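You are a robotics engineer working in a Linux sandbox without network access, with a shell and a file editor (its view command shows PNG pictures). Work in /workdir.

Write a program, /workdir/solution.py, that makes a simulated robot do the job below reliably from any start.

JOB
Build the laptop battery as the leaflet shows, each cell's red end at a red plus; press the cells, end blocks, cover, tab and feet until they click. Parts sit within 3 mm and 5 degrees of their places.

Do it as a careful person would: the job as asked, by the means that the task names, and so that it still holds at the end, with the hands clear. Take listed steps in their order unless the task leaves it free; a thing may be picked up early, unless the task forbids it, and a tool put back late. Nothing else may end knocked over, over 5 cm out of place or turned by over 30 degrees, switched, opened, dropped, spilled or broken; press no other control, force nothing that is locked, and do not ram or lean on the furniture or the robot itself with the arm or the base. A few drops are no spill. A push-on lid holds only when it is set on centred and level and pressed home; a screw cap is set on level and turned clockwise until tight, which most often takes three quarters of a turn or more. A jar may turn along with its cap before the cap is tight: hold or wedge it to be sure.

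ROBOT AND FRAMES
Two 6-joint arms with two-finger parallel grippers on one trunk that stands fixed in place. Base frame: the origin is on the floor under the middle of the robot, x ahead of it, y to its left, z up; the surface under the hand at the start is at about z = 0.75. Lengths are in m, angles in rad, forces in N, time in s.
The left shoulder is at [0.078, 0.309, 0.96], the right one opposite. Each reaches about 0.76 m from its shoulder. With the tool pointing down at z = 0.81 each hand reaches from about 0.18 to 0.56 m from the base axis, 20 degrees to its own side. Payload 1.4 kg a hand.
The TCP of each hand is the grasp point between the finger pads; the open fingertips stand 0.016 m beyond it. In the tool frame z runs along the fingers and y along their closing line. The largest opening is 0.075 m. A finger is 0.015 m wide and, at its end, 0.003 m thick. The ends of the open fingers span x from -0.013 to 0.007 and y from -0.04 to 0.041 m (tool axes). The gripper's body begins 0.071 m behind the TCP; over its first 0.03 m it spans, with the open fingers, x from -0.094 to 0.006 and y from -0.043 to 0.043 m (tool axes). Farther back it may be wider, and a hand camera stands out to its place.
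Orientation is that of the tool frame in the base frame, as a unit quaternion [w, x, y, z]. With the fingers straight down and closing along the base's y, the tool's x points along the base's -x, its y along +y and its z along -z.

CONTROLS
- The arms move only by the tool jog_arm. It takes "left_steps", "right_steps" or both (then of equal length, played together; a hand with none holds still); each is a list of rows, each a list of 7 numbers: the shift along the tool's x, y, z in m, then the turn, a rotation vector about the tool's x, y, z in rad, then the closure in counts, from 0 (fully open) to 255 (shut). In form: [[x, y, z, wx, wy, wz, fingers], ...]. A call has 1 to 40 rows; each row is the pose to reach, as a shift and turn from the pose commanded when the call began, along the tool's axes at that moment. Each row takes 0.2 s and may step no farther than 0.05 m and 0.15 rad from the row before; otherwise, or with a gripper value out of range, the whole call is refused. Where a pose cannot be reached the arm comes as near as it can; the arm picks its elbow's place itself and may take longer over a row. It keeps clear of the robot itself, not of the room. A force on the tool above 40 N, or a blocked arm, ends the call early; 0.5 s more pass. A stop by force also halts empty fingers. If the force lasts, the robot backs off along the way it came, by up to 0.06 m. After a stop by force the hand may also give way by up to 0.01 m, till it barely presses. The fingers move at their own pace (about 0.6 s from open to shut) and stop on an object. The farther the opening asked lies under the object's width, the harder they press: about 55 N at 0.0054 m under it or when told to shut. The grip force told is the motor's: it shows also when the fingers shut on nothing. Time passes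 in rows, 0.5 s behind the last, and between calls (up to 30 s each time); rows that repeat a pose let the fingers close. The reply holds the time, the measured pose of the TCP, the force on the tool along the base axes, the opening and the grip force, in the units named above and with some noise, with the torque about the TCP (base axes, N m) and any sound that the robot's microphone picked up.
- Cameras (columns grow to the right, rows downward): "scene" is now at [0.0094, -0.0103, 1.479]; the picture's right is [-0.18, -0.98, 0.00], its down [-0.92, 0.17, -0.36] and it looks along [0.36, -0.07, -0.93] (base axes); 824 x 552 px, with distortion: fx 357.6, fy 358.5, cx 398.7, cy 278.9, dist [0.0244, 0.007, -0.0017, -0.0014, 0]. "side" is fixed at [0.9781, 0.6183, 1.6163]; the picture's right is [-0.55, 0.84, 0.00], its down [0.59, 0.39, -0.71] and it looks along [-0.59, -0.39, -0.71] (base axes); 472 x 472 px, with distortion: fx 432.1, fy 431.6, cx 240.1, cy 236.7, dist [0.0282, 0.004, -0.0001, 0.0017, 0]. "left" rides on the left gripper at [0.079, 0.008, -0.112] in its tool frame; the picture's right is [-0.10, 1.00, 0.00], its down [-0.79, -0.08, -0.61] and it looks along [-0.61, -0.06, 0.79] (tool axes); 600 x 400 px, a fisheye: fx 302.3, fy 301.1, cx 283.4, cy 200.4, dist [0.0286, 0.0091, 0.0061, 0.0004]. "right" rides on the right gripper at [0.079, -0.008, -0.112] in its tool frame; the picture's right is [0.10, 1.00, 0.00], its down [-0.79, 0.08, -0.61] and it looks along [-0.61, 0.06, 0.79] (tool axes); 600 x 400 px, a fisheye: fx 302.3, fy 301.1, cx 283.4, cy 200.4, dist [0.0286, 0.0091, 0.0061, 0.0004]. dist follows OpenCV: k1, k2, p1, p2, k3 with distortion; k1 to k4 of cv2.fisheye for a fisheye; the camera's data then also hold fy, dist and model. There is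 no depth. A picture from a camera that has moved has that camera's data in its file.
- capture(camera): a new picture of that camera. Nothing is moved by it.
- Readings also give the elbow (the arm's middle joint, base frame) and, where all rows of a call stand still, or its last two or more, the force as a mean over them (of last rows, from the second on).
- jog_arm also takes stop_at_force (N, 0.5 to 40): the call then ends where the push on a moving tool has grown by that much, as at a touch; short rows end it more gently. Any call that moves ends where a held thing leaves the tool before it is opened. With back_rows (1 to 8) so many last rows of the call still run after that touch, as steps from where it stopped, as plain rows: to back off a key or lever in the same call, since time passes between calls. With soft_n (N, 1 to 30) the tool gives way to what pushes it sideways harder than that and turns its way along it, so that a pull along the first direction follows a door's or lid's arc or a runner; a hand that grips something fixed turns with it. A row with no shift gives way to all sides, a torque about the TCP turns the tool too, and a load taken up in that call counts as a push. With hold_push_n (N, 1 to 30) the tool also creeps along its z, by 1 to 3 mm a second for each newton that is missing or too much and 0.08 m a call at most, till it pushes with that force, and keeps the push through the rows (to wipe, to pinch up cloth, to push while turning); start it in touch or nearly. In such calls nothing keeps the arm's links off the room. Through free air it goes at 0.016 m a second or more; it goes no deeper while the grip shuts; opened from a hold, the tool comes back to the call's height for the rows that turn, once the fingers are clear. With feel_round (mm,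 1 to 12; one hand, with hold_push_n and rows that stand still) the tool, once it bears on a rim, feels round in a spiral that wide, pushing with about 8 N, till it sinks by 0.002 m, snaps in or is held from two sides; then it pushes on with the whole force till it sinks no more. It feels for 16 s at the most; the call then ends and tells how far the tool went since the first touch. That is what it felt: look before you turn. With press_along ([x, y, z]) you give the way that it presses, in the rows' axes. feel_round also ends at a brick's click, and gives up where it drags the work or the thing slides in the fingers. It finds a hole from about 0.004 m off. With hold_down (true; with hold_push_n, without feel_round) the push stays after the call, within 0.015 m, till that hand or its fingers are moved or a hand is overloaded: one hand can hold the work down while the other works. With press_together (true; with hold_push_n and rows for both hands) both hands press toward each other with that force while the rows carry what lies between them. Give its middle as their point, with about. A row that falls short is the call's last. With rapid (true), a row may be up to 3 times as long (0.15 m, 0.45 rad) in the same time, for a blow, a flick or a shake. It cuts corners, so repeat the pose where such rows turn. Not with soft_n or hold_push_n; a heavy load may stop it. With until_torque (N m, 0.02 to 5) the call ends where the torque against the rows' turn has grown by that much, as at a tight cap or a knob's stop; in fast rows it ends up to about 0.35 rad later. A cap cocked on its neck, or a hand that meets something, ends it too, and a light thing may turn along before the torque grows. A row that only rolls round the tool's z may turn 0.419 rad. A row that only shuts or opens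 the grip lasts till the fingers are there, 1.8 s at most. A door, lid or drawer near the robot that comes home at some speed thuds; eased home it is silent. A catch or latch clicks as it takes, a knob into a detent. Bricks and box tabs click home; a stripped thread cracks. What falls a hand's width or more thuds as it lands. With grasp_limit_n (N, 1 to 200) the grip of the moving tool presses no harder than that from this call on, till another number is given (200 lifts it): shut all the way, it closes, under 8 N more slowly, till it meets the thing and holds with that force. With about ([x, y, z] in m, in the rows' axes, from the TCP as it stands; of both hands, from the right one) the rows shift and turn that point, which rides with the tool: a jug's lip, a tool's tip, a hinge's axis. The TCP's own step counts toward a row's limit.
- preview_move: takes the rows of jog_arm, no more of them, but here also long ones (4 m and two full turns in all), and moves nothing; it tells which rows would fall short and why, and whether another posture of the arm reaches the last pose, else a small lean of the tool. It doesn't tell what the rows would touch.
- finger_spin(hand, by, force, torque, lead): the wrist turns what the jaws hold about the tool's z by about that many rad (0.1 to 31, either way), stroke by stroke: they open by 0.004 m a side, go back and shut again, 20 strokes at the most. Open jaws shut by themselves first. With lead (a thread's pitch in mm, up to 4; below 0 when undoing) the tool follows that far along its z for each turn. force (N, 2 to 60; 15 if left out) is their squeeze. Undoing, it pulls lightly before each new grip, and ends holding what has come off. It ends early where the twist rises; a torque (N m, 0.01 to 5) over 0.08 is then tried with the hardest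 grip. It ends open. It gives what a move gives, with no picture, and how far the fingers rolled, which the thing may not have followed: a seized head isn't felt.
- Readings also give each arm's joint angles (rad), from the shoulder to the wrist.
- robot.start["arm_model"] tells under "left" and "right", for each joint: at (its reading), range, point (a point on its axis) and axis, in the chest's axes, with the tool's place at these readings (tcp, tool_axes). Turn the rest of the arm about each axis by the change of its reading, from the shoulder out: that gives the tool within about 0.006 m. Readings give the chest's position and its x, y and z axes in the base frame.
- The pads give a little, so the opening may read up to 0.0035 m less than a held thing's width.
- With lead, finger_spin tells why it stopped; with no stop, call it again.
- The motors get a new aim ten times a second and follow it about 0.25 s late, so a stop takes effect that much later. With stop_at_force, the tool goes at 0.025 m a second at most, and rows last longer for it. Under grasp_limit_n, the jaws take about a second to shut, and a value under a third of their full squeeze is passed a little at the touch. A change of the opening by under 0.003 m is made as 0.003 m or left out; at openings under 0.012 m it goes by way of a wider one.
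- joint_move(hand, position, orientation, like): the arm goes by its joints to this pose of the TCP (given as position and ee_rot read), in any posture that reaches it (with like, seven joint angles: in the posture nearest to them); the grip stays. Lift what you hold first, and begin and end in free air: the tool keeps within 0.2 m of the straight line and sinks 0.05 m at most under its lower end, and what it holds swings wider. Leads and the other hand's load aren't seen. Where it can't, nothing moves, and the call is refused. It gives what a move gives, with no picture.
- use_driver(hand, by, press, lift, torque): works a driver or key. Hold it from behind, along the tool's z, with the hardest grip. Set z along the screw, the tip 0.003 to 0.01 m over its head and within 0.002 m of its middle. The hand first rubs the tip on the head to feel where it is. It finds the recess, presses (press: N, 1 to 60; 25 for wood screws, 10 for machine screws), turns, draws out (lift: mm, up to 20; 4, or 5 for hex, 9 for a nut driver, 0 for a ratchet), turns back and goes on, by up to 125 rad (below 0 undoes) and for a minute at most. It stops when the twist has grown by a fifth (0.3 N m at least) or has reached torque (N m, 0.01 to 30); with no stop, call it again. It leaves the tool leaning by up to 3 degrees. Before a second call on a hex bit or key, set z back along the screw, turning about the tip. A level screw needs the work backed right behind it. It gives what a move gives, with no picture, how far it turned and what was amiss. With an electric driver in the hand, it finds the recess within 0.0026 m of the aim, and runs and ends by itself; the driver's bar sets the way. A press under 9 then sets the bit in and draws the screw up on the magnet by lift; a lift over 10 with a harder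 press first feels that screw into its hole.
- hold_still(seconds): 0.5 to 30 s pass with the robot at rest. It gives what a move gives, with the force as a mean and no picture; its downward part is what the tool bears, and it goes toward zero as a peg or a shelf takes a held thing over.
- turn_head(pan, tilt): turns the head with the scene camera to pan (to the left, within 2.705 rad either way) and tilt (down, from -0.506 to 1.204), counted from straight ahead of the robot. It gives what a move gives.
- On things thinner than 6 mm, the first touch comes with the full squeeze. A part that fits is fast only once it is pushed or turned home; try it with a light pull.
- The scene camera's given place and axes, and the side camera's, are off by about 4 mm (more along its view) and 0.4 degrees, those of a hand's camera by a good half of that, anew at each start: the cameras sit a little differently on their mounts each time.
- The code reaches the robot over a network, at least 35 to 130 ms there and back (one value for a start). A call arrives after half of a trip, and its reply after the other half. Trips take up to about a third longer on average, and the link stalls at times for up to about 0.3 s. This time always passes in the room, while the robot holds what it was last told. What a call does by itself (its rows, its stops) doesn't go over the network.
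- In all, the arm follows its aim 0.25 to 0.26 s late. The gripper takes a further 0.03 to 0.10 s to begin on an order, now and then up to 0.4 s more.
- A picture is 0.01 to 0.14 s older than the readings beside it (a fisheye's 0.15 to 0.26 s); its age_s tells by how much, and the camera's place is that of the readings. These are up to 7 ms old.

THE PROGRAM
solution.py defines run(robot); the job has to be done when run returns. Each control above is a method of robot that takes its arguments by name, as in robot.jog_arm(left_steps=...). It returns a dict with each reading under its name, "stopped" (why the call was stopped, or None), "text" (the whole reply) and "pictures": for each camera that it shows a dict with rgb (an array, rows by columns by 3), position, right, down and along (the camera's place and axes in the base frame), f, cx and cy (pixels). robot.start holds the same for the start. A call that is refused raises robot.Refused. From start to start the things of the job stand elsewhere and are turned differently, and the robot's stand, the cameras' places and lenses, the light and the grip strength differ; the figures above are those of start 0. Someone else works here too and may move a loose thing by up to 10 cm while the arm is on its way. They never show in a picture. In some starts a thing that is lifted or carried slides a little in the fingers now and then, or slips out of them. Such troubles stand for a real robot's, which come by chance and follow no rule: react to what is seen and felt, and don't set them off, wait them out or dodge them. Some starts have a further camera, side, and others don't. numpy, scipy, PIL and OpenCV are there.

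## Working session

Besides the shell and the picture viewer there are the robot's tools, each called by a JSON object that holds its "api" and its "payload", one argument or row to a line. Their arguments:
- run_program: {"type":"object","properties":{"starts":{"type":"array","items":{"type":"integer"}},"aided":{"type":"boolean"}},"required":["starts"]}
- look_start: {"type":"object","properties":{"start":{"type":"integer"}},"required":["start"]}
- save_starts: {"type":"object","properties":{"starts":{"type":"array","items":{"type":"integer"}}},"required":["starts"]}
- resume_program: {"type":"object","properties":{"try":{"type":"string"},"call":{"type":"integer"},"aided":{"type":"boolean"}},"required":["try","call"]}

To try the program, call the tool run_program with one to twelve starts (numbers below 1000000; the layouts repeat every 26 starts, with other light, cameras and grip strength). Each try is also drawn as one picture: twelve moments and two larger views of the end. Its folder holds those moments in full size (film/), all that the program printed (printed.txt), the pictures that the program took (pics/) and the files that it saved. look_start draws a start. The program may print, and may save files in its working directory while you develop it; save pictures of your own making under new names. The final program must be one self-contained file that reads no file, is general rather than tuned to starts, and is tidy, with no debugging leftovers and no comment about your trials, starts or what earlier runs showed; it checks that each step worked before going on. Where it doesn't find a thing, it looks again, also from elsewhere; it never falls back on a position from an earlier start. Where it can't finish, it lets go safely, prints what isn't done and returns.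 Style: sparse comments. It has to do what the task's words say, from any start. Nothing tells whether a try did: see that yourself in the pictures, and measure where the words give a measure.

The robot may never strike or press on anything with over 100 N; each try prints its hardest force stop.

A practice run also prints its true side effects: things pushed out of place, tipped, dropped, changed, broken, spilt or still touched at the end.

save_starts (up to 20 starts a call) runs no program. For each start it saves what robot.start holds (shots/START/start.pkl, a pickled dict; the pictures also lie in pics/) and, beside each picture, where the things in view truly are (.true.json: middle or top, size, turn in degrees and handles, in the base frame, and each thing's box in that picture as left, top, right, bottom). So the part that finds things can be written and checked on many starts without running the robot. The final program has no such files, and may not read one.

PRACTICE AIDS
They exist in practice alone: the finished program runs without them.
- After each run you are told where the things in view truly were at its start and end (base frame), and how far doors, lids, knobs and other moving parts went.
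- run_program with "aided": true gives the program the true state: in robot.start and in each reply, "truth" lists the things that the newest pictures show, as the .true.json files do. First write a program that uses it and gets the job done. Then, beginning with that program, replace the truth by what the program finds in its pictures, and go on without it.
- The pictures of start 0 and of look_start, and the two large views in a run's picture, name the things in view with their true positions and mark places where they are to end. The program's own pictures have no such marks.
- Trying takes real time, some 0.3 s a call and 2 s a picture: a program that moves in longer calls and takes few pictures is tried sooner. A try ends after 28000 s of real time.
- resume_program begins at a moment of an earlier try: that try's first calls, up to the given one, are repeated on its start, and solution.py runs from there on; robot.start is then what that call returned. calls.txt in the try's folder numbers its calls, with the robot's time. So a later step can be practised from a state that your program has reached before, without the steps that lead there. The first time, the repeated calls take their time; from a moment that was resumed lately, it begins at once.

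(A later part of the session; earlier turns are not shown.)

```bash
cd /workdir && wc -l src/*.py
```

```text
   70 src/10_math.py
   61 src/20_kin.py
   86 src/30_solid.py
  158 src/40_world.py
  172 src/50_vision.py
  222 src/55_find.py
  299 src/60_arm.py
  240 src/70_plan.py
  191 src/80_scene.py
  212 src/90_job.py
 1711 total
```

```bash
cd /workdir && cat src/90_job.py
```

```text
# ---------------------------------------------------------------- the job

GRIP_FORCE, PRESS_FORCES = 40, (14, 22, 29, 35, 42)
PRESS_POINT, PRESS_OPENING = np.array([5.8, 0, 15.5]), 6.0


class Job:
    """Fills the seats in the leaflet's order."""

    def __init__(self, robot):
        self.robot, self.scene, self.last_move = robot, Scene(robot), None

    @property
    def clicked(self):
        return any("snap" in sound or "click" in sound for arm in self.scene.arms for sound in arm.heard)

    def check_hold(self, arm, view, covs):
        """Measures how the part lies in the fingers; a wider covariance wins only if it fits clearly better."""
        turn = np.kron(np.eye(2), arm.tool[:3, :3])
        fits = [align(view, arm.load.model, arm.tool @ arm.hold, turn @ cov @ turn.T, self.scene.fixed + self.scene.loose(), 2.0) for cov in covs]
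        best = max(range(len(fits)), key=lambda i: fits[i].score - 0.08 * i)
        note("hold", *(f"{f.score:.2f}/{f.count}" for f in fits), offset(inv(arm.tool) @ fits[best].T, arm.hold), arm.width)
        if fits[best].score > 0.2:
            arm.hold = inv(arm.tool) @ fits[best].T

    def pick(self, part, move):
        scene, arm, planned = self.scene, move.arm, part.T
        arm.opening = min(move.width + PICK_GAP, OPEN)
        scene.reach(arm, pose(22 * way_out(move.take)) @ move.take)
        if not scene.refine(part, scene.look(arm), spread((1.5, 1.5, 0.3), (0.7, 0.7, 2))):
            raise Trouble(f"the {part.kind.name} has been moved")
        take = part.T @ inv(planned) @ move.take
        arm.go(take, 5)
        note("at take", offset(arm.tool, take))
        if abs(offset(arm.tool, take)[2]) > 1.2 or norm(offset(arm.tool, take)[:2]) > 2.2:
            arm.go(take, 2)
            note("at take again", offset(arm.tool, take))
        arm.grip(0, grasp_limit_n=GRIP_FORCE)
        note("width", arm.width, move.width)
        if abs(arm.width + PAD_GIVE - move.width) > 1.8:
            arm.grip(min(max(move.width, arm.width) + PICK_GAP, OPEN))
            arm.back_off()
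            raise Trouble(f"the grasp of the {part.kind.name} failed")
        scene.parts.remove(part)
        arm.load, arm.hold, self.last_move = part, move.hold, move
        view = scene.look(arm)
        arm.hold = nudged(move.hold, offset(inv(arm.tool) @ part.T, inv(take) @ part.T) * (1, 0, 1, 0, 1, 0))
        self.check_hold(arm, view, [spread((0.8, 0.4, 0.5), (0.5, 1.5, 0.5))])
        arm.back_off()

    def bring(self, arm, target):
        """Carries the part to above the target and makes sure that it is still held, and how."""
        self.scene.reach(arm, raised(target @ inv(arm.hold), 22))
        if abs(arm.width + PAD_GIVE - self.last_move.width) > 4:
            raise Trouble(f"the {arm.load.kind.name} has slipped out")
        self.check_hold(arm, self.scene.look(arm), [spread((0.5, 0.3, 0.4), (0.4, 1.5, 0.4)), spread((3, 0.3, 3), (0.5, 7, 0.5))])

    def let_go(self, arm, gap):
        part = arm.load
        part.T, part.charts = arm.tool @ arm.hold, []
        arm.send([arm.q])
        arm.load = None
        self.scene.parts.append(part)
        arm.grip(min(arm.width + PAD_GIVE + gap, OPEN))
        arm.back_off()

    def set_down(self, arm, target):
        self.bring(arm, target)
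        T = target @ inv(arm.hold)
        arm.bear([(raised(T, 6), np.zeros(3), 3), (T, -EZ, 3), (T, -EZ, 1)], arm.hold[:3, 3])
        note("set down", offset(arm.tool, T))
        self.let_go(arm, PICK_GAP)

    def ease_in(self, arm, seat, target, signs):
        """Comes down beside the seat with the leading edge low, drags that edge against the far rim, and levels."""
        size, axes = seat.kind.size, self.scene.battery.T[:3, :2]
        sole, T = target[:3, 3] - EZ * size[2] / 2, target @ inv(arm.hold)

        def tool_at(shift, height):
            slope = axes @ (np.sign(shift) * np.minimum(1.8 / size[:2] + 0.7 * DEG, 8 * DEG)) * seat.tilt
            return pose(sole + axes @ shift + EZ * (height - sole[2]), np.cross(slope, EZ)) @ pose(-sole) @ T

        shift, legs = signs * np.sum([slide for slide, _ in seat.slides], 0), []
        arm.go(tool_at(shift, seat.slides[0][1] + 12), 10, rest=0)
        for slide, rim in seat.slides:
            legs += [(tool_at(shift, rim - 1), -0.5 * EZ, 2 if legs else 4), (tool_at(shift, rim - 1), -EZ, 1)]
            moved_on = pose(-axes @ (signs * slide)) @ tool_at(shift, rim - 1)
            drag = -seat.drag * axes @ unit(np.sign(signs * slide)) - 1.2 * EZ
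            legs += [(moved_on, drag, 4), (moved_on, drag, 1)]
            shift = shift - signs * slide
        arm.bear(legs + [(T, -1.5 * EZ * (seat.kind is not CELL), 3), (T, np.zeros(3), 1)], apply(inv(T), sole))
        miss = offset(arm.tool @ arm.hold, target)
        note("eased in", signs, miss, arm.heard)
        return self.clicked or (norm(miss[:2]) < 2.5 and miss[2] < 1.6)

    def insert(self, arm, seat, target):
        """Eases the part into its seat, from another side whenever it is left riding on a rim."""
        self.bring(arm, self.scene.battery.T @ target)
        for other in self.scene.arms:
            other.heard.clear()
        for signs in seat.signs:
            if self.ease_in(arm, seat, self.scene.battery.T @ target, np.array(signs)):
                return self.let_go(arm, 9 if seat.clicks else 4)
            arm.back_off(15)
            self.bring(arm, self.scene.battery.T @ target)
        raise Trouble(f"the {seat.name} does not go in")

    def press(self, part):
        """Presses the middle of the part with the fingertips, harder each time, until it clicks."""
        top = part.place + EZ * part.kind.size[2] / 2
        arm, T = self.scene.aim(top, PRESS_POINT, lean=10)
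        arm.opening = PRESS_OPENING
        self.scene.reach(arm, raised(T, 16))
        arm.bear([(raised(T, 4), np.zeros(3), 3), (T, -3 * EZ, 3)], PRESS_POINT)
        note("touch", offset(arm.tool, T))
        T = arm.tool
        with contextlib.suppress(Trouble):
            for force in PRESS_FORCES:
                if not self.clicked:
                    arm.bear([(T, -force * EZ, 5), (T, -force * EZ, 2), (T, -2 * EZ, 2)], PRESS_POINT)
                    note("press", force, offset(arm.tool, T), arm.heard)
            arm.back_off()
        arm.regain_step()

    def lies_in(self, part, seat, height):
        """Looks whether the part lies in its seat, at most so high above its place."""
        scene, believed = self.scene, part.T
        view = scene.look_at(apply(scene.battery.T, seat.T[:3, 3]), PRESS_POINT + 35 * EZ, (0,), 10)
        place = min((scene.battery.T @ T for T in seat.ways), key=lambda T: norm(T[:3, 0] - believed[:3, 0]))
        part.T = raised(place, height / 2)
        if not scene.refine(part, view, seat.doubt):
            part.T = believed
            return False
        miss = offset(part.T, place) * (1, 1, 1, seat.kind is not CELL, 1, 1)
        note("in seat", miss)
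        return bool(np.all(np.abs(miss[:2]) < seat.slack) and miss[2] < height + 2 and norm(miss[3:]) < (8 if height else 4.5) * DEG)

    def plan(self, seat, part):
        """The part to use and its next move, planned from a close look."""
        scene = self.scene
        if not any(other.kind is seat.kind for other in scene.parts):
            scene.search(seat.kind)
        planner = Planner(scene, seat)
        if part not in scene.parts:
            part = min((other for other in scene.parts if other.kind is seat.kind), key=planner.ease)
        scene.inspect(part)
        move = planner.move(part)
        if not move:
            part.detours += 1
            raise Trouble(f"there is no way to grasp the {seat.kind.name}")
        note("plan", move.arm.side, move.cost, move.final, "take", move.take, "leave", move.leave)
        return part, move

    def fill(self, seat):
        scene, part = self.scene, None
        while True:
            part, move = self.plan(seat, part)
            target, battery = move.leave @ move.hold, scene.battery.T
            self.pick(part, move)
            if move.final:
                break
            part.detours += 1
            self.set_down(move.arm, target)
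        self.insert(move.arm, seat, inv(battery) @ target)
        scene.battery.cov = scene.battery.cov + sliding(0.6, 0.2)
        for _ in range(2 * seat.clicks):
            if not self.clicked and self.lies_in(part, seat, seat.proud):
                self.press(part)
        if not (self.clicked if seat.clicks else self.lies_in(part, seat, 0)):
            raise Trouble(f"the {seat.name} is not seated")
        scene.parts.remove(part)
        scene.battery.model = scene.battery.model + moved(seat.kind.solids, seat.T)

    def recover(self):
        """Brings the arms back under control, and whatever they hold back to where it lay."""
        for arm in self.scene.arms:
            if arm.calibration:
                arm.regain_step()
            if arm.load and abs(arm.width + PAD_GIVE - self.last_move.width) > 4:
                arm.load = None
            if arm.load:
                self.set_down(arm, self.last_move.take @ self.last_move.hold)

    def persist(self, step, arguments):
        """Tries the step with each argument in turn until it works."""
        for argument in arguments:
            try:
                self.recover()
                step(argument)
                return True
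            except (Trouble, self.robot.Refused) as trouble:
                print(f"Trouble: {trouble}")
                note("TROUBLE", trouble)
        return False

    def build(self):
        """Returns the seats that stay empty."""
        if not self.persist(self.scene.get_bearings, (0.0, -0.3, 0.3)):
            return SEATS
        for i, seat in enumerate(SEATS):
            if skip(self, seat): continue  # dbg
            note("=====", seat.name)
            if not self.persist(self.fill, [seat] * 8):
                return SEATS[i:]
        return []


def run(robot):
    job = Job(robot)
    empty = job.build()
    job.persist(job.scene.park, [None] * 3)
    print("Not done: " + ", ".join(seat.name for seat in empty) if empty else "The battery is built.")
```

```bash
cd /workdir && cat src/80_scene.py
```

```text
# ---------------------------------------------------------------- keeping track of the bench

SWEEP = [(x, y, 0) for x in (340, 220, 90, -40, -180, -300) for y in (50, -120)]


def sliding(shift, turn_deg):
    """The covariance of something that stays flat on its support."""
    return spread((shift, shift, shift / 20), (turn_deg / 20, turn_deg / 20, turn_deg))


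class Scene:
    """What lies where, as the cameras show it. One arm works at a time while the other is parked."""

    def __init__(self, robot):
        self.robot, self.arms = robot, [Arm(robot, side) for side in ("right", "left")]
        self.table, *fittings = bench_solids()
        self.bench = Body(fittings, np.eye(4), np.zeros((6, 6)))
        self.battery = Body(shell_solids(), np.eye(4), sliding(0.5, 0.2))
        self.wanted, self.parts, self.doubts = [seat.kind for seat in SEATS], [], []

    @property
    def fixed(self):
        return [self.table] + CLUTTER + self.bench.solids + self.battery.solids

    @property
    def landmarks(self):
        """The fixed things that could be mistaken for parts."""
        return [solid for solid in self.bench.solids if solid.colour == CREAM] + self.battery.solids + [LEAFLET]

    @property
    def free_height(self):
        return 14 + max(22, *(solid.corners[:, 2].max() for solid in self.battery.solids + self.loose()))

    def loose(self, but=None):
        return [part.hull for part in self.parts if part is not but]

    def park(self, but=None):
        for arm in self.arms:
            if arm is not but and not arm.parked:
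                arm.cruise(arm.parking, self.free_height + 10)
                arm.parked = True

    def reach(self, arm, T):
        """Brings the tool to a pose from above."""
        self.park(arm)
        arm.parked, rise = False, max(self.free_height - arm.lowest(T), 0)
        arm.cruise(arm.joints_for(raised(T, rise * (rise > 4))), self.free_height)
        if rise > 4:
            arm.go(T, 10)

    def head_view(self):
        """The head camera's view, placed by the mat and the shell, and the work frame in the base frame."""
        self.park()
        picture = self.robot.capture(camera="scene")["pictures"]["scene"]
        view = View(picture, told_pose(picture))
        frame = find_mat(view)
        view.T = inv(frame) @ view.T
        fit = align(view, self.bench.model + self.battery.solids, np.eye(4), spread(6, (0.4, 0.4, 1.5)), [self.table])
        view.T, frame = inv(fit.T) @ view.T, frame @ fit.T
        view.hide([PLATFORM.moved(inv(frame))], 3)
        note("head view", fit.score, view=view)
        if fit.score < 0.2:
            raise Trouble("the mat is not in sight")
        return view, pose((*frame[:2, 3], MAT_HEIGHT), EZ * np.arctan2(frame[1, 0], frame[0, 0]))

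    def get_bearings(self, pan):
        for arm in self.arms:
            arm.swing(arm.parking)
            arm.parked = True
        self.robot.turn_head(pan=pan, tilt=1.05)
        view, frame = self.head_view()
        self.parts = []
        self.adopt(Chart(view), self.wanted)
        for arm in self.arms:
            arm.calibration = Calibration(arm.chain, frame)
        for arm in self.arms[::-1]:
            view = self.calibrate(arm)
        self.check_polarity(view)

    def calibrate(self, arm):
        self.park(arm)
        for i, (x, y, z, twist, lean) in enumerate(((170, -70, 85, 0, -10), (170, -50, 70, -55, 0), (110, -30, 65, 40, 10))):
            T, cost = arm.pointing(np.array([x * arm.chain.sign, y, z]), (0, 0, 0), twist * arm.chain.sign, lean)
            if np.isfinite(cost):
                self.reach(arm, T)
                view = self.look(arm, first=i == 0)
        return view

    def check_polarity(self, view):
        """Turns the plan round if the red pluses lie at the other end of the bays."""
        marks = apply(self.battery.T, [[(x + side, y, FLOOR) for x, y in BAYS] for side in (24, -24)])
        rgb, seen = view.sample(view.project(marks))
        plus, minus = np.sum(tone(rgb)[..., 1] * seen.all(0), 1)
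        note("polarity", plus, minus, seen.all(0).sum())
        if minus > plus + 1:
            self.battery.T = self.battery.T @ turned(EZ, np.pi)

    def look(self, arm, first=False):
        """A hand camera's view; the bench and the battery in it correct the arm's calibration."""
        view = arm.picture()
        if first:
            arm.mount = arm.fit_mount(view)
            view.T = arm.tool @ arm.mount
        before = arm.tool  # dbg
        rest = [self.table] + CLUTTER + self.loose() + arm.held_solids
        self.battery.cov = self.battery.cov + sliding(0.15, 0.05)
        for _ in range(2):
            fits = [arm.register(view, body, other.solids + rest) for body, other in itertools.permutations((self.bench, self.battery))]
            if max(fit.score for fit in fits) > GOOD_FIT or sum(fit.count for fit in fits) < 150:
                break
            arm.calibration.doubt()
        note("look", arm.side[0], *(f"{f.score:.2f}/{f.count}" for f in fits), offset(arm.tool, before), view=view)
        return view

    def aim(self, place, in_tool, twists=(0,), lean=0.0):
        """The arm that best puts a point of its tool on the place, and its pose."""
        options = [(arm, *arm.pointing(place, in_tool, twist, lean), twist) for arm in self.arms for twist in twists]
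        arm, T, cost, _ = min(options, key=lambda option: option[2] + 0.6 * option[0].parked + abs(option[3]) / 150)
        if not np.isfinite(cost):
            raise Trouble("a place is out of reach")
        return arm, T

    def look_at(self, place, in_tool, twists=(0, -50, 50, -90, 90), lean=0.0):
        arm, T = self.aim(place, in_tool, twists, lean)
        arm.opening = OPEN
        self.reach(arm, raised(T, max(self.free_height - arm.lowest(T), 0)))
        return self.look(arm)

    def doubted(self, kind, place):
        return any(kind is other and norm(place[:2] - there[:2]) < 12 for other, there in self.doubts)

    def adopt(self, chart, kinds):
        """Adds such parts as the chart shows; they displace guesses that no close look has borne out."""
        sure = [part.hull for part in self.parts if part.charts or part.kind in kinds]
        for kind, T in find_parts(chart, kinds, self.landmarks + sure, self.doubted):
            self.parts.append(Part(kind, T))
            note("found", kind.name, T)

    def search(self, kind):
        """Looks for a part with the head camera, then with the hand cameras all over the bench."""
        views = itertools.chain((self.head_view()[0] for _ in range(sum(other is kind for other, _ in self.doubts) < 4)),
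                                (self.look_at(np.array(place), (-10, 0, 120)) for place in SWEEP))
        for view in views:
            self.adopt(Chart(view), [kind])
            if any(part.kind is kind for part in self.parts):
                return
        self.doubts = []
        raise Trouble(f"no {kind.name} is to be seen")

    def chart_of(self, part, view):
        chart = Chart(view)
        over_battery = clearance(apply(part.T, part.kind.points) * (1, 1, 0), self.battery.solids) < 8
        apart = [other.hull for other in self.parts if other is not part and (other.charts or norm(other.place - part.place) > 12)]
        chart.leave_out(apart + ([] if over_battery else self.landmarks))
        return chart, over_battery

    def measure(self, part, view):
        """Finds how the part lies from this view and the earlier ones; forgets it if it is not there."""
        kind = part.kind
        chart, over_battery = self.chart_of(part, view)
        part.charts.append(chart)
        fit = locate(kind, part.charts, part.place)
        if over_battery:
            fit = max((search_propped(kind, part.charts, T) for T in (fit.T, part.T)), key=lambda fit: fit.score)
        note("measure", kind.name, fit.score / fit.count, chart.shows(kind, fit.T), fit.T, truth=kind)
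        if not chart.shows(kind, fit.T):
            self.parts.remove(part)
            self.doubts.append((kind, part.place))
            self.adopt(chart, [kind])
            raise Trouble(f"the {kind.name} is not where it was")
        part.T = right_way_up(kind, part.charts, fit.T)
        self.refine(part, view, spread(1.5, 3) if over_battery else spread((1, 1, 0.3), (1, 1, 2)))
        self.parts = [other for other in self.parts if other.charts or part.hull.distance(other.place[None])[0] > 0]

    def refine(self, part, view, cov):
        """Fits the part's edges near its pose, and tells whether it is there."""
        fit = align(view, part.model, part.T, cov, self.fixed + self.loose(part), 2.0)
        there = fit.score > 0.2 and self.chart_of(part, view)[0].shows(part.kind, fit.T)
        note("refine", part.kind.name, f"{fit.score:.2f}/{fit.count}", there, fit.T, truth=part.kind)
        if there:
            part.T = fit.T
        return there

    def inspect(self, part):
        """Measures a part from above, and from the side too unless it lies plainly flat."""
        part.charts = []
        self.measure(part, self.look_at(part.place, (35, 0, 60)))
        if part.T[2, 2] < 0.99 or abs(part.place[2] - part.kind.size[2] / 2) > 1:
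            self.measure(part, self.look_at(part.place, (0, 0, 55), (-45, 45)))
```

```bash
cd /workdir && cat src/60_arm.py
```

```text
# ---------------------------------------------------------------- the arms

STIFFNESS = np.array([80.0, 80, 80, 10, 10, 10])
DRAG, DRAG_PER_LOAD = np.array([7, 8, 7, 10, 11.5, 12.5]) / 1000, np.array([0, 1.8, 1.3, 6, 6, 0]) / 1000
DROOP, LATE_ROWS = np.array([0, 4.5, 3.5, -1, 0, 0]) / 1000, np.array([0, 0, 0, 0.6, 0.6, 0.6])
OPEN, PAD_GIVE, GOOD_FIT = 75.0, 0.7, 0.3


class Trouble(Exception):
    """A step did not go as planned."""


def weight_torques(chain, q):
    T, points, axes = chain.frames(q)
    middles = np.array([points[0], points[1:3].mean(0), points[2:4].mean(0), points[3:5].mean(0),
                        *apply(T, [(-44, 0, -140), (-25, 0, -88)])])
    weights = np.array([0, 1.3, 1.0, 0.45, 0.35, 0.58]) * 9.81e-3
    moments = np.array([weights[j:] @ (middles[j:] - points[j]) for j in range(6)])
    return moments[:, 0] * axes[:, 1] - moments[:, 1] * axes[:, 0]


def lever(start, end):
    """Turns a step of a rigid thing at one point into its step at another."""
    L = np.eye(6)
    L[:3, 3:] = np.cross(end - start, np.eye(3))
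    return L


def way_out(T):
    """The direction nearest to straight up in which open fingers slide off a part."""
    closing = T[..., :3, 1]
    return unit(EZ - closing * closing[..., 2:])


def strain(q):
    """How awkward a posture is: a stretched arm aims badly. Infinite where it is out of range."""
    room = np.minimum(q - JOINT_LOW, JOINT_HIGH - q)
    cost = 6 * np.maximum(1.1 - q[..., 2], 0) ** 2 + np.sum(np.maximum(0.4 - room, 0), -1)
    return np.where(np.all(room > (0.1, 0.1, 0.22, 0.1, 0.1, 0.1), -1), cost, np.inf)


class Calibration:
    """A Kalman filter for how the true tool pose follows from the joint readings.

    Its rows of six: the arm's stand, joint zeros, sag, backlash, the tool's seat, and two passing errors.
    """
    PRIOR = np.array([[11, 11, 4, 0.008, 0.008, 0.01], [0.016, 0.016, 0.016, 0.035, 0.035, 0.055],
                      [0, 0.0004, 0.001, 0.003, 0.003, 0], [0.001, 0, 0, 0.0015, 0.0015, 0.0015],
                      [0.6, 0.4, 0.6, 0.004, 0.004, 0.004]])
    PASSING = np.array([[0.002, 0.001, 0.001, 0.002, 0.002, 0.004], [0.4, 0.4, 0.4, 0.001, 0.001, 0.001]])

    def __init__(self, chain, bench_pose):
        self.chain, self.stand = chain, inv(bench_pose) @ pose(chain.root)
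        self.x = np.zeros((7, 6))
        self.x[2:4] = np.array([[0, 0.8, 0.5, 9, 3, 0], [2, 0, 0, 1, 1, 3]]) / 1000
        self.P = np.diag(np.vstack([self.PRIOR, self.PASSING]).ravel() ** 2)

    @property
    def base(self):
        return nudged(self.stand, self.x[0]) @ pose(-self.chain.root)

    @property
    def seat(self):
        return nudged(np.eye(4), self.x[4] + self.x[6])

    def factors(self, q, heading):
        load = weight_torques(self.chain, q)
        return np.array([np.ones(6), load, np.tanh(load / 0.03 - 2 * heading), np.zeros(6), np.ones(6)])

    def bend(self, q, heading):
        return np.sum(self.x[1:6] * self.factors(q, heading), 0)

    def tool(self, q, heading):
        return self.base @ self.chain.forward(q + self.bend(q, heading)) @ self.seat

    def rough_joints(self, T):
        return self.chain.inverse(inv(self.base) @ T @ inv(self.seat)) - self.x[1]

    def joints(self, T, heading):
        q = self.rough_joints(T)
        return q + self.x[1] - self.bend(q, heading) if np.all(np.isfinite(q)) else q

    def sensitivity(self, q, heading):
        T = self.tool(q, heading)
        by_joint = np.kron(np.eye(2), self.stand[:3, :3]) @ self.chain.jacobian(q + self.x[1])
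        blocks = [lever(self.stand[:3, 3], T[:3, 3])] + [by_joint * f for f in self.factors(q, heading)]
        blocks[4] = np.kron(np.eye(2), T[:3, :3])
        return np.hstack(blocks + [blocks[4]])

    def doubt(self):
        """Allows for the mat having been shifted."""
        self.P[:6, :6] += spread((5, 5, 0), (0, 0, 1))

    def fade(self, keep):
        """Lets the passing errors decay to this share."""
        scale = np.r_[np.ones(30), np.full(12, keep)]
        self.x[5:] *= keep
        self.P = self.P * np.outer(scale, scale)
        self.P += np.diag(np.r_[self.PRIOR.ravel() * 0.02, self.PASSING.ravel()] ** 2) * (1 - keep ** 2)


class Arm:
    """Moves one hand in the work frame, leading each joint by what its friction holds back."""

    def __init__(self, robot, side):
        self.robot, self.side, self.chain = robot, side, Chain(side)
        self.calibration, self.heard = None, []
        self.heading, self.trim = np.zeros(6), np.zeros((3, 6))
        self.take(robot.start)
        self.command, self.in_step, self.seen_at = self.q, False, self.q
        self.opening, self.load, self.hold, self.parked = OPEN, None, None, True
        self.parking = self.chain.inverse(pose((200, -430 * self.chain.sign, 960)) @ turned(EY, np.pi))
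        self.mount = inv(self.read_pose) @ told_pose(robot.start["pictures"][side])

    def take(self, reply):
        w, x, y, z = reply[self.side + "_ee_rot"]
        self.read_pose = pose(np.array(reply[self.side + "_position"]) * 1000, Rotation.from_quat([x, y, z, w]).as_matrix())
        q = self.chain.joints(reply[self.side + "_joint angles"])
        J = self.chain.jacobian(q)[:3]
        miss = self.read_pose[:3, 3] - self.chain.forward(q)[:3, 3]
        self.q = q + J.T @ np.linalg.solve(J @ J.T + 1e4 * np.eye(3), miss)
        self.width = reply[self.side + "_grip_width"] * 1000
        self.force = np.array(reply[self.side + "_ft_force"])
        self.reply = reply
        self.heard += [line for line in reply.get("text", "").splitlines() if line.startswith("heard")]

    @property
    def tool(self):
        return self.calibration.tool(self.q, self.heading)

    def joints_for(self, T, heading=None):
        q = self.calibration.joints(T, self.heading if heading is None else heading)
        if not np.all((q > JOINT_LOW) & (q < JOINT_HIGH)):
            raise Trouble(f"the {self.side} hand cannot reach")
        return q

    def strain_at(self, T):
        room = self.chain.room(inv(self.calibration.base) @ T)
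        return np.where(room > 12, strain(self.calibration.rough_joints(T)) + np.maximum(25 - room, 0) / 8, np.inf)

    def pointing(self, point, in_tool, twist=0.0, lean=0.0):
        """The pose that puts a point of the tool on a point, leaning out little more than asked, and its cost."""
        x, y, _ = point - self.calibration.stand[:3, 3]
        leans = np.arange(lean, 43, 2) * DEG
        poses = np.array([pose(point, EZ * np.arctan2(y, x)) @ turned(EY, np.pi - a) for a in leans])
        poses = poses @ turned(EZ, twist * DEG) @ pose(-np.array(in_tool))
        costs = self.strain_at(poses) + 2 * leans
        return poses[costs.argmin()], costs.min()

    def lead(self, q, heading):
        drag = DRAG + DRAG_PER_LOAD * np.abs(weight_torques(self.chain, q))
        return heading * drag - DROOP + self.trim[heading.astype(int), range(6)]

    def swing(self, q):
        """A joint move, which also makes the commanded pose known."""
        T = self.chain.forward(q)
        self.take(self.robot.joint_move(hand=self.side, position=(T[:3, 3] / 1000).tolist(),
                                        orientation=np.roll(Rotation.from_matrix(T[:3, :3]).as_quat(), 1).tolist()))
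        self.command, self.in_step = q, not self.reply["stopped"]

    def send(self, commands, **options):
        """Plays joint commands, a row each, with more rows where a step is too long."""
        rows = [self.command]
        for q in np.clip(commands, JOINT_LOW, JOINT_HIGH):
            step = offset(self.chain.forward(q), self.chain.forward(rows[-1]))
            rows += list(np.linspace(rows[-1], q, 2 + int(max(norm(step[:3]) / 45, norm(step[3:]) / 0.14)))[1:])
        for first in range(1, len(rows), 40):
            back = inv(self.chain.forward(self.command))
            steps = [offset(back @ self.chain.forward(q), np.eye(4)) / (1000, 1000, 1000, 1, 1, 1) for q in rows[first:first + 40]]
            counts = float(np.clip(255 * (1 - self.opening / OPEN), 0, 255))
            self.take(self.robot.jog_arm(**{self.side + "_steps": [[*s.tolist(), counts] for s in steps]}, **options))
            self.command = rows[first:first + 40][-1]
            if self.reply["stopped"] or "out of reach" in self.reply["text"]:
                self.command, self.in_step = self.q, False
                raise Trouble(f"the {self.side} arm stopped short: {self.reply['stopped'] or 'out of reach'}")

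    def follow(self, legs, rest=2):
        """Goes through (joint readings, mm per row) legs and learns from where the last one ends."""
        commands, start, run = [], self.q, np.zeros(6)
        for end, pace in legs:
            step = offset(self.chain.forward(end), self.chain.forward(start))
            count = 1 + int(max(norm(step[:3]), 300 * norm(step[3:]), 300 * np.abs(end - start).max()) / pace)
            heading = np.where(np.abs(end - start) > 0.0015, np.sign(end - start), self.heading)
            run, self.heading = run * (heading == self.heading) + np.abs(end - start), heading
            commands += list(np.linspace(start + self.lead(start, heading), end + self.lead(end, heading), count + 1)[1:])
            start = end
        self.send(commands + commands[-1:] * rest)
        if rest > 1 and np.abs(start - self.q).max() > 0.06:
            self.command, self.in_step = self.q, False
            raise Trouble(f"the {self.side} arm did not arrive")
        if rest > 1 and pace < 10:
            self.trim[self.heading.astype(int), range(6)] += 0.25 * np.clip(start - self.q, -0.01, 0.01) * (run > 0.012)

    def go(self, T, pace=40.0, rest=2):
        """A joint-space move that eases in over its last stretch."""
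        end = self.joints_for(T)
        way = max(norm(T[:3, 3] - self.tool[:3, 3]), 300 * np.abs(end - self.q).max(), 1)
        legs = [(end + (self.q - end) * left / way, min(pace, fast)) for left, fast in ((32, 40), (12, 20)) if way > left + 3]
        self.follow(legs + [(end, min(pace, 4.5))], rest)

    def land(self, T):
        """Comes down to a pose, again if the joints stick too far from it."""
        for slack in (1.3, 1.6, 2.0, 3.0):
            self.go(T, 5)
            miss = offset(self.tool, T)
            note("landed", miss)
            if abs(miss[2]) < slack and norm(miss[:2]) < slack + 1:
                return
            self.back_off(12)
        raise Trouble(f"something is in the way of the {self.side} hand")

    def lowest(self, T):
        return apply(T, self.outline)[:, 2].min()

    @property
    def outline(self):
        solids = hand_solids(self.width) + ([self.load.kind.hull.moved(self.hold)] if self.load else [])
        return np.vstack([solid.corners for solid in solids])

    @property
    def held_solids(self):
        return moved(self.load.model, self.tool @ self.hold) if self.load else []

    def cruise(self, end, height):
        """Rises to the height and swings to the joint angles without dipping under it."""
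        if self.lowest(self.tool) < height - 6:
            self.follow([(self.joints_for(raised(self.tool, height - self.lowest(self.tool))), 20)], rest=0)
        outline, path = self.outline, np.linspace(self.q, end, 3 + int(np.abs(end - self.q).max() / 0.11))[1:-1]
        for q in path:
            for _ in range(40):
                points = apply(self.calibration.tool(q, self.heading), outline)
                if points[:, 2].min() > height - 3 and min(clearance(points, CLUTTER), self.chain.room(self.chain.forward(q))) > 14:
                    break
                q[1] -= 0.01
        self.follow([(q, 42) for q in path] + [(end, 15)])

    def bear(self, legs, point):
        """Goes through (pose, force, rows) legs, bearing with that force on what a point of the tool touches."""
        commands, last = [], self.q
        for T, force, rows in legs:
            q = self.joints_for(T)
            heading = np.where(np.abs(q - last) > 0.002, np.sign(q - last), 0.0)
            heading[1] = 1
            torques = force @ lever(T[:3, 3], apply(T, point))[:3] @ self.calibration.sensitivity(q, heading)[:, 6:12] / 1000
            start = commands[-1] if commands else self.q + self.lead(q, heading)
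            end = q + self.lead(q, heading) + (1 / STIFFNESS + self.calibration.x[2]) * torques
            commands += [*np.linspace(start, end, rows + 1)[1:-1] + (q - last) / rows * LATE_ROWS, end]
            last, self.heading = q, np.where(heading != 0, heading, self.heading)
        self.send(commands)

    def back_off(self, distance=25.0):
        self.follow([(self.joints_for(pose(distance * way_out(self.tool)) @ self.tool), 12)], rest=1)

    def regain_step(self):
        """After a stop the commanded pose is unknown: rises into free air and sets it anew."""
        for attempt in range(4):
            if self.in_step:
                return
            with contextlib.suppress(Trouble):
                if self.lowest(self.tool) < 50:
                    self.send([self.joints_for(raised(self.tool, 30))] * 2)
            with contextlib.suppress(self.robot.Refused):
                self.swing(self.q + (self.parking - self.q) * attempt / 3)

    def grip(self, opening, **options):
        self.opening = opening
        self.send([self.command] * 2, **options)

    def picture(self):
        view = View(self.robot.capture(camera=self.side)["pictures"][self.side], self.mount)
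        view.hide(hand_solids(self.width)[:5], 3)
        self.calibration.fade(0.9 * np.exp(-norm(self.q - self.seen_at) / 0.3))
        self.seen_at, view.T = self.q, self.tool @ self.mount
        return view

    def fit_mount(self, view):
        """Finds where the camera sits from the outline of the fingers."""
        bare = copy.copy(view)
        bare.T, bare.hidden = self.mount, np.zeros_like(view.hidden)
        backdrop = box(both(2000), both(2000), (300, 310), MAT)
        fit = align(bare, finger_solids(self.width), np.eye(4), spread(1.5, 0.2), [backdrop], 2.5)
        return inv(fit.T) @ self.mount

    def register(self, view, body, others):
        """Fits a body to the picture and shares the correction between the body and the calibration."""
        filter_ = self.calibration
        H = lever(self.tool[:3, 3], body.T[:3, 3]) @ filter_.sensitivity(self.q, self.heading)
        S = H @ filter_.P @ H.T + body.cov + spread(0.12, 0.04)
        fit = align(view, body.model, body.T, S, others, 4.0)
        if fit.score > GOOD_FIT:
            gain = np.linalg.inv(S)
            pull, learnt = gain @ offset(fit.T, body.T), gain @ (S - fit.cov) @ gain
            filter_.x -= (filter_.P @ H.T @ pull).reshape(-1, 6)
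            filter_.P -= filter_.P @ H.T @ learnt @ H @ filter_.P
            body.T, body.cov = nudged(body.T, body.cov @ pull), body.cov - body.cov @ learnt @ body.cov
            view.T = self.tool @ self.mount
        return fit
```

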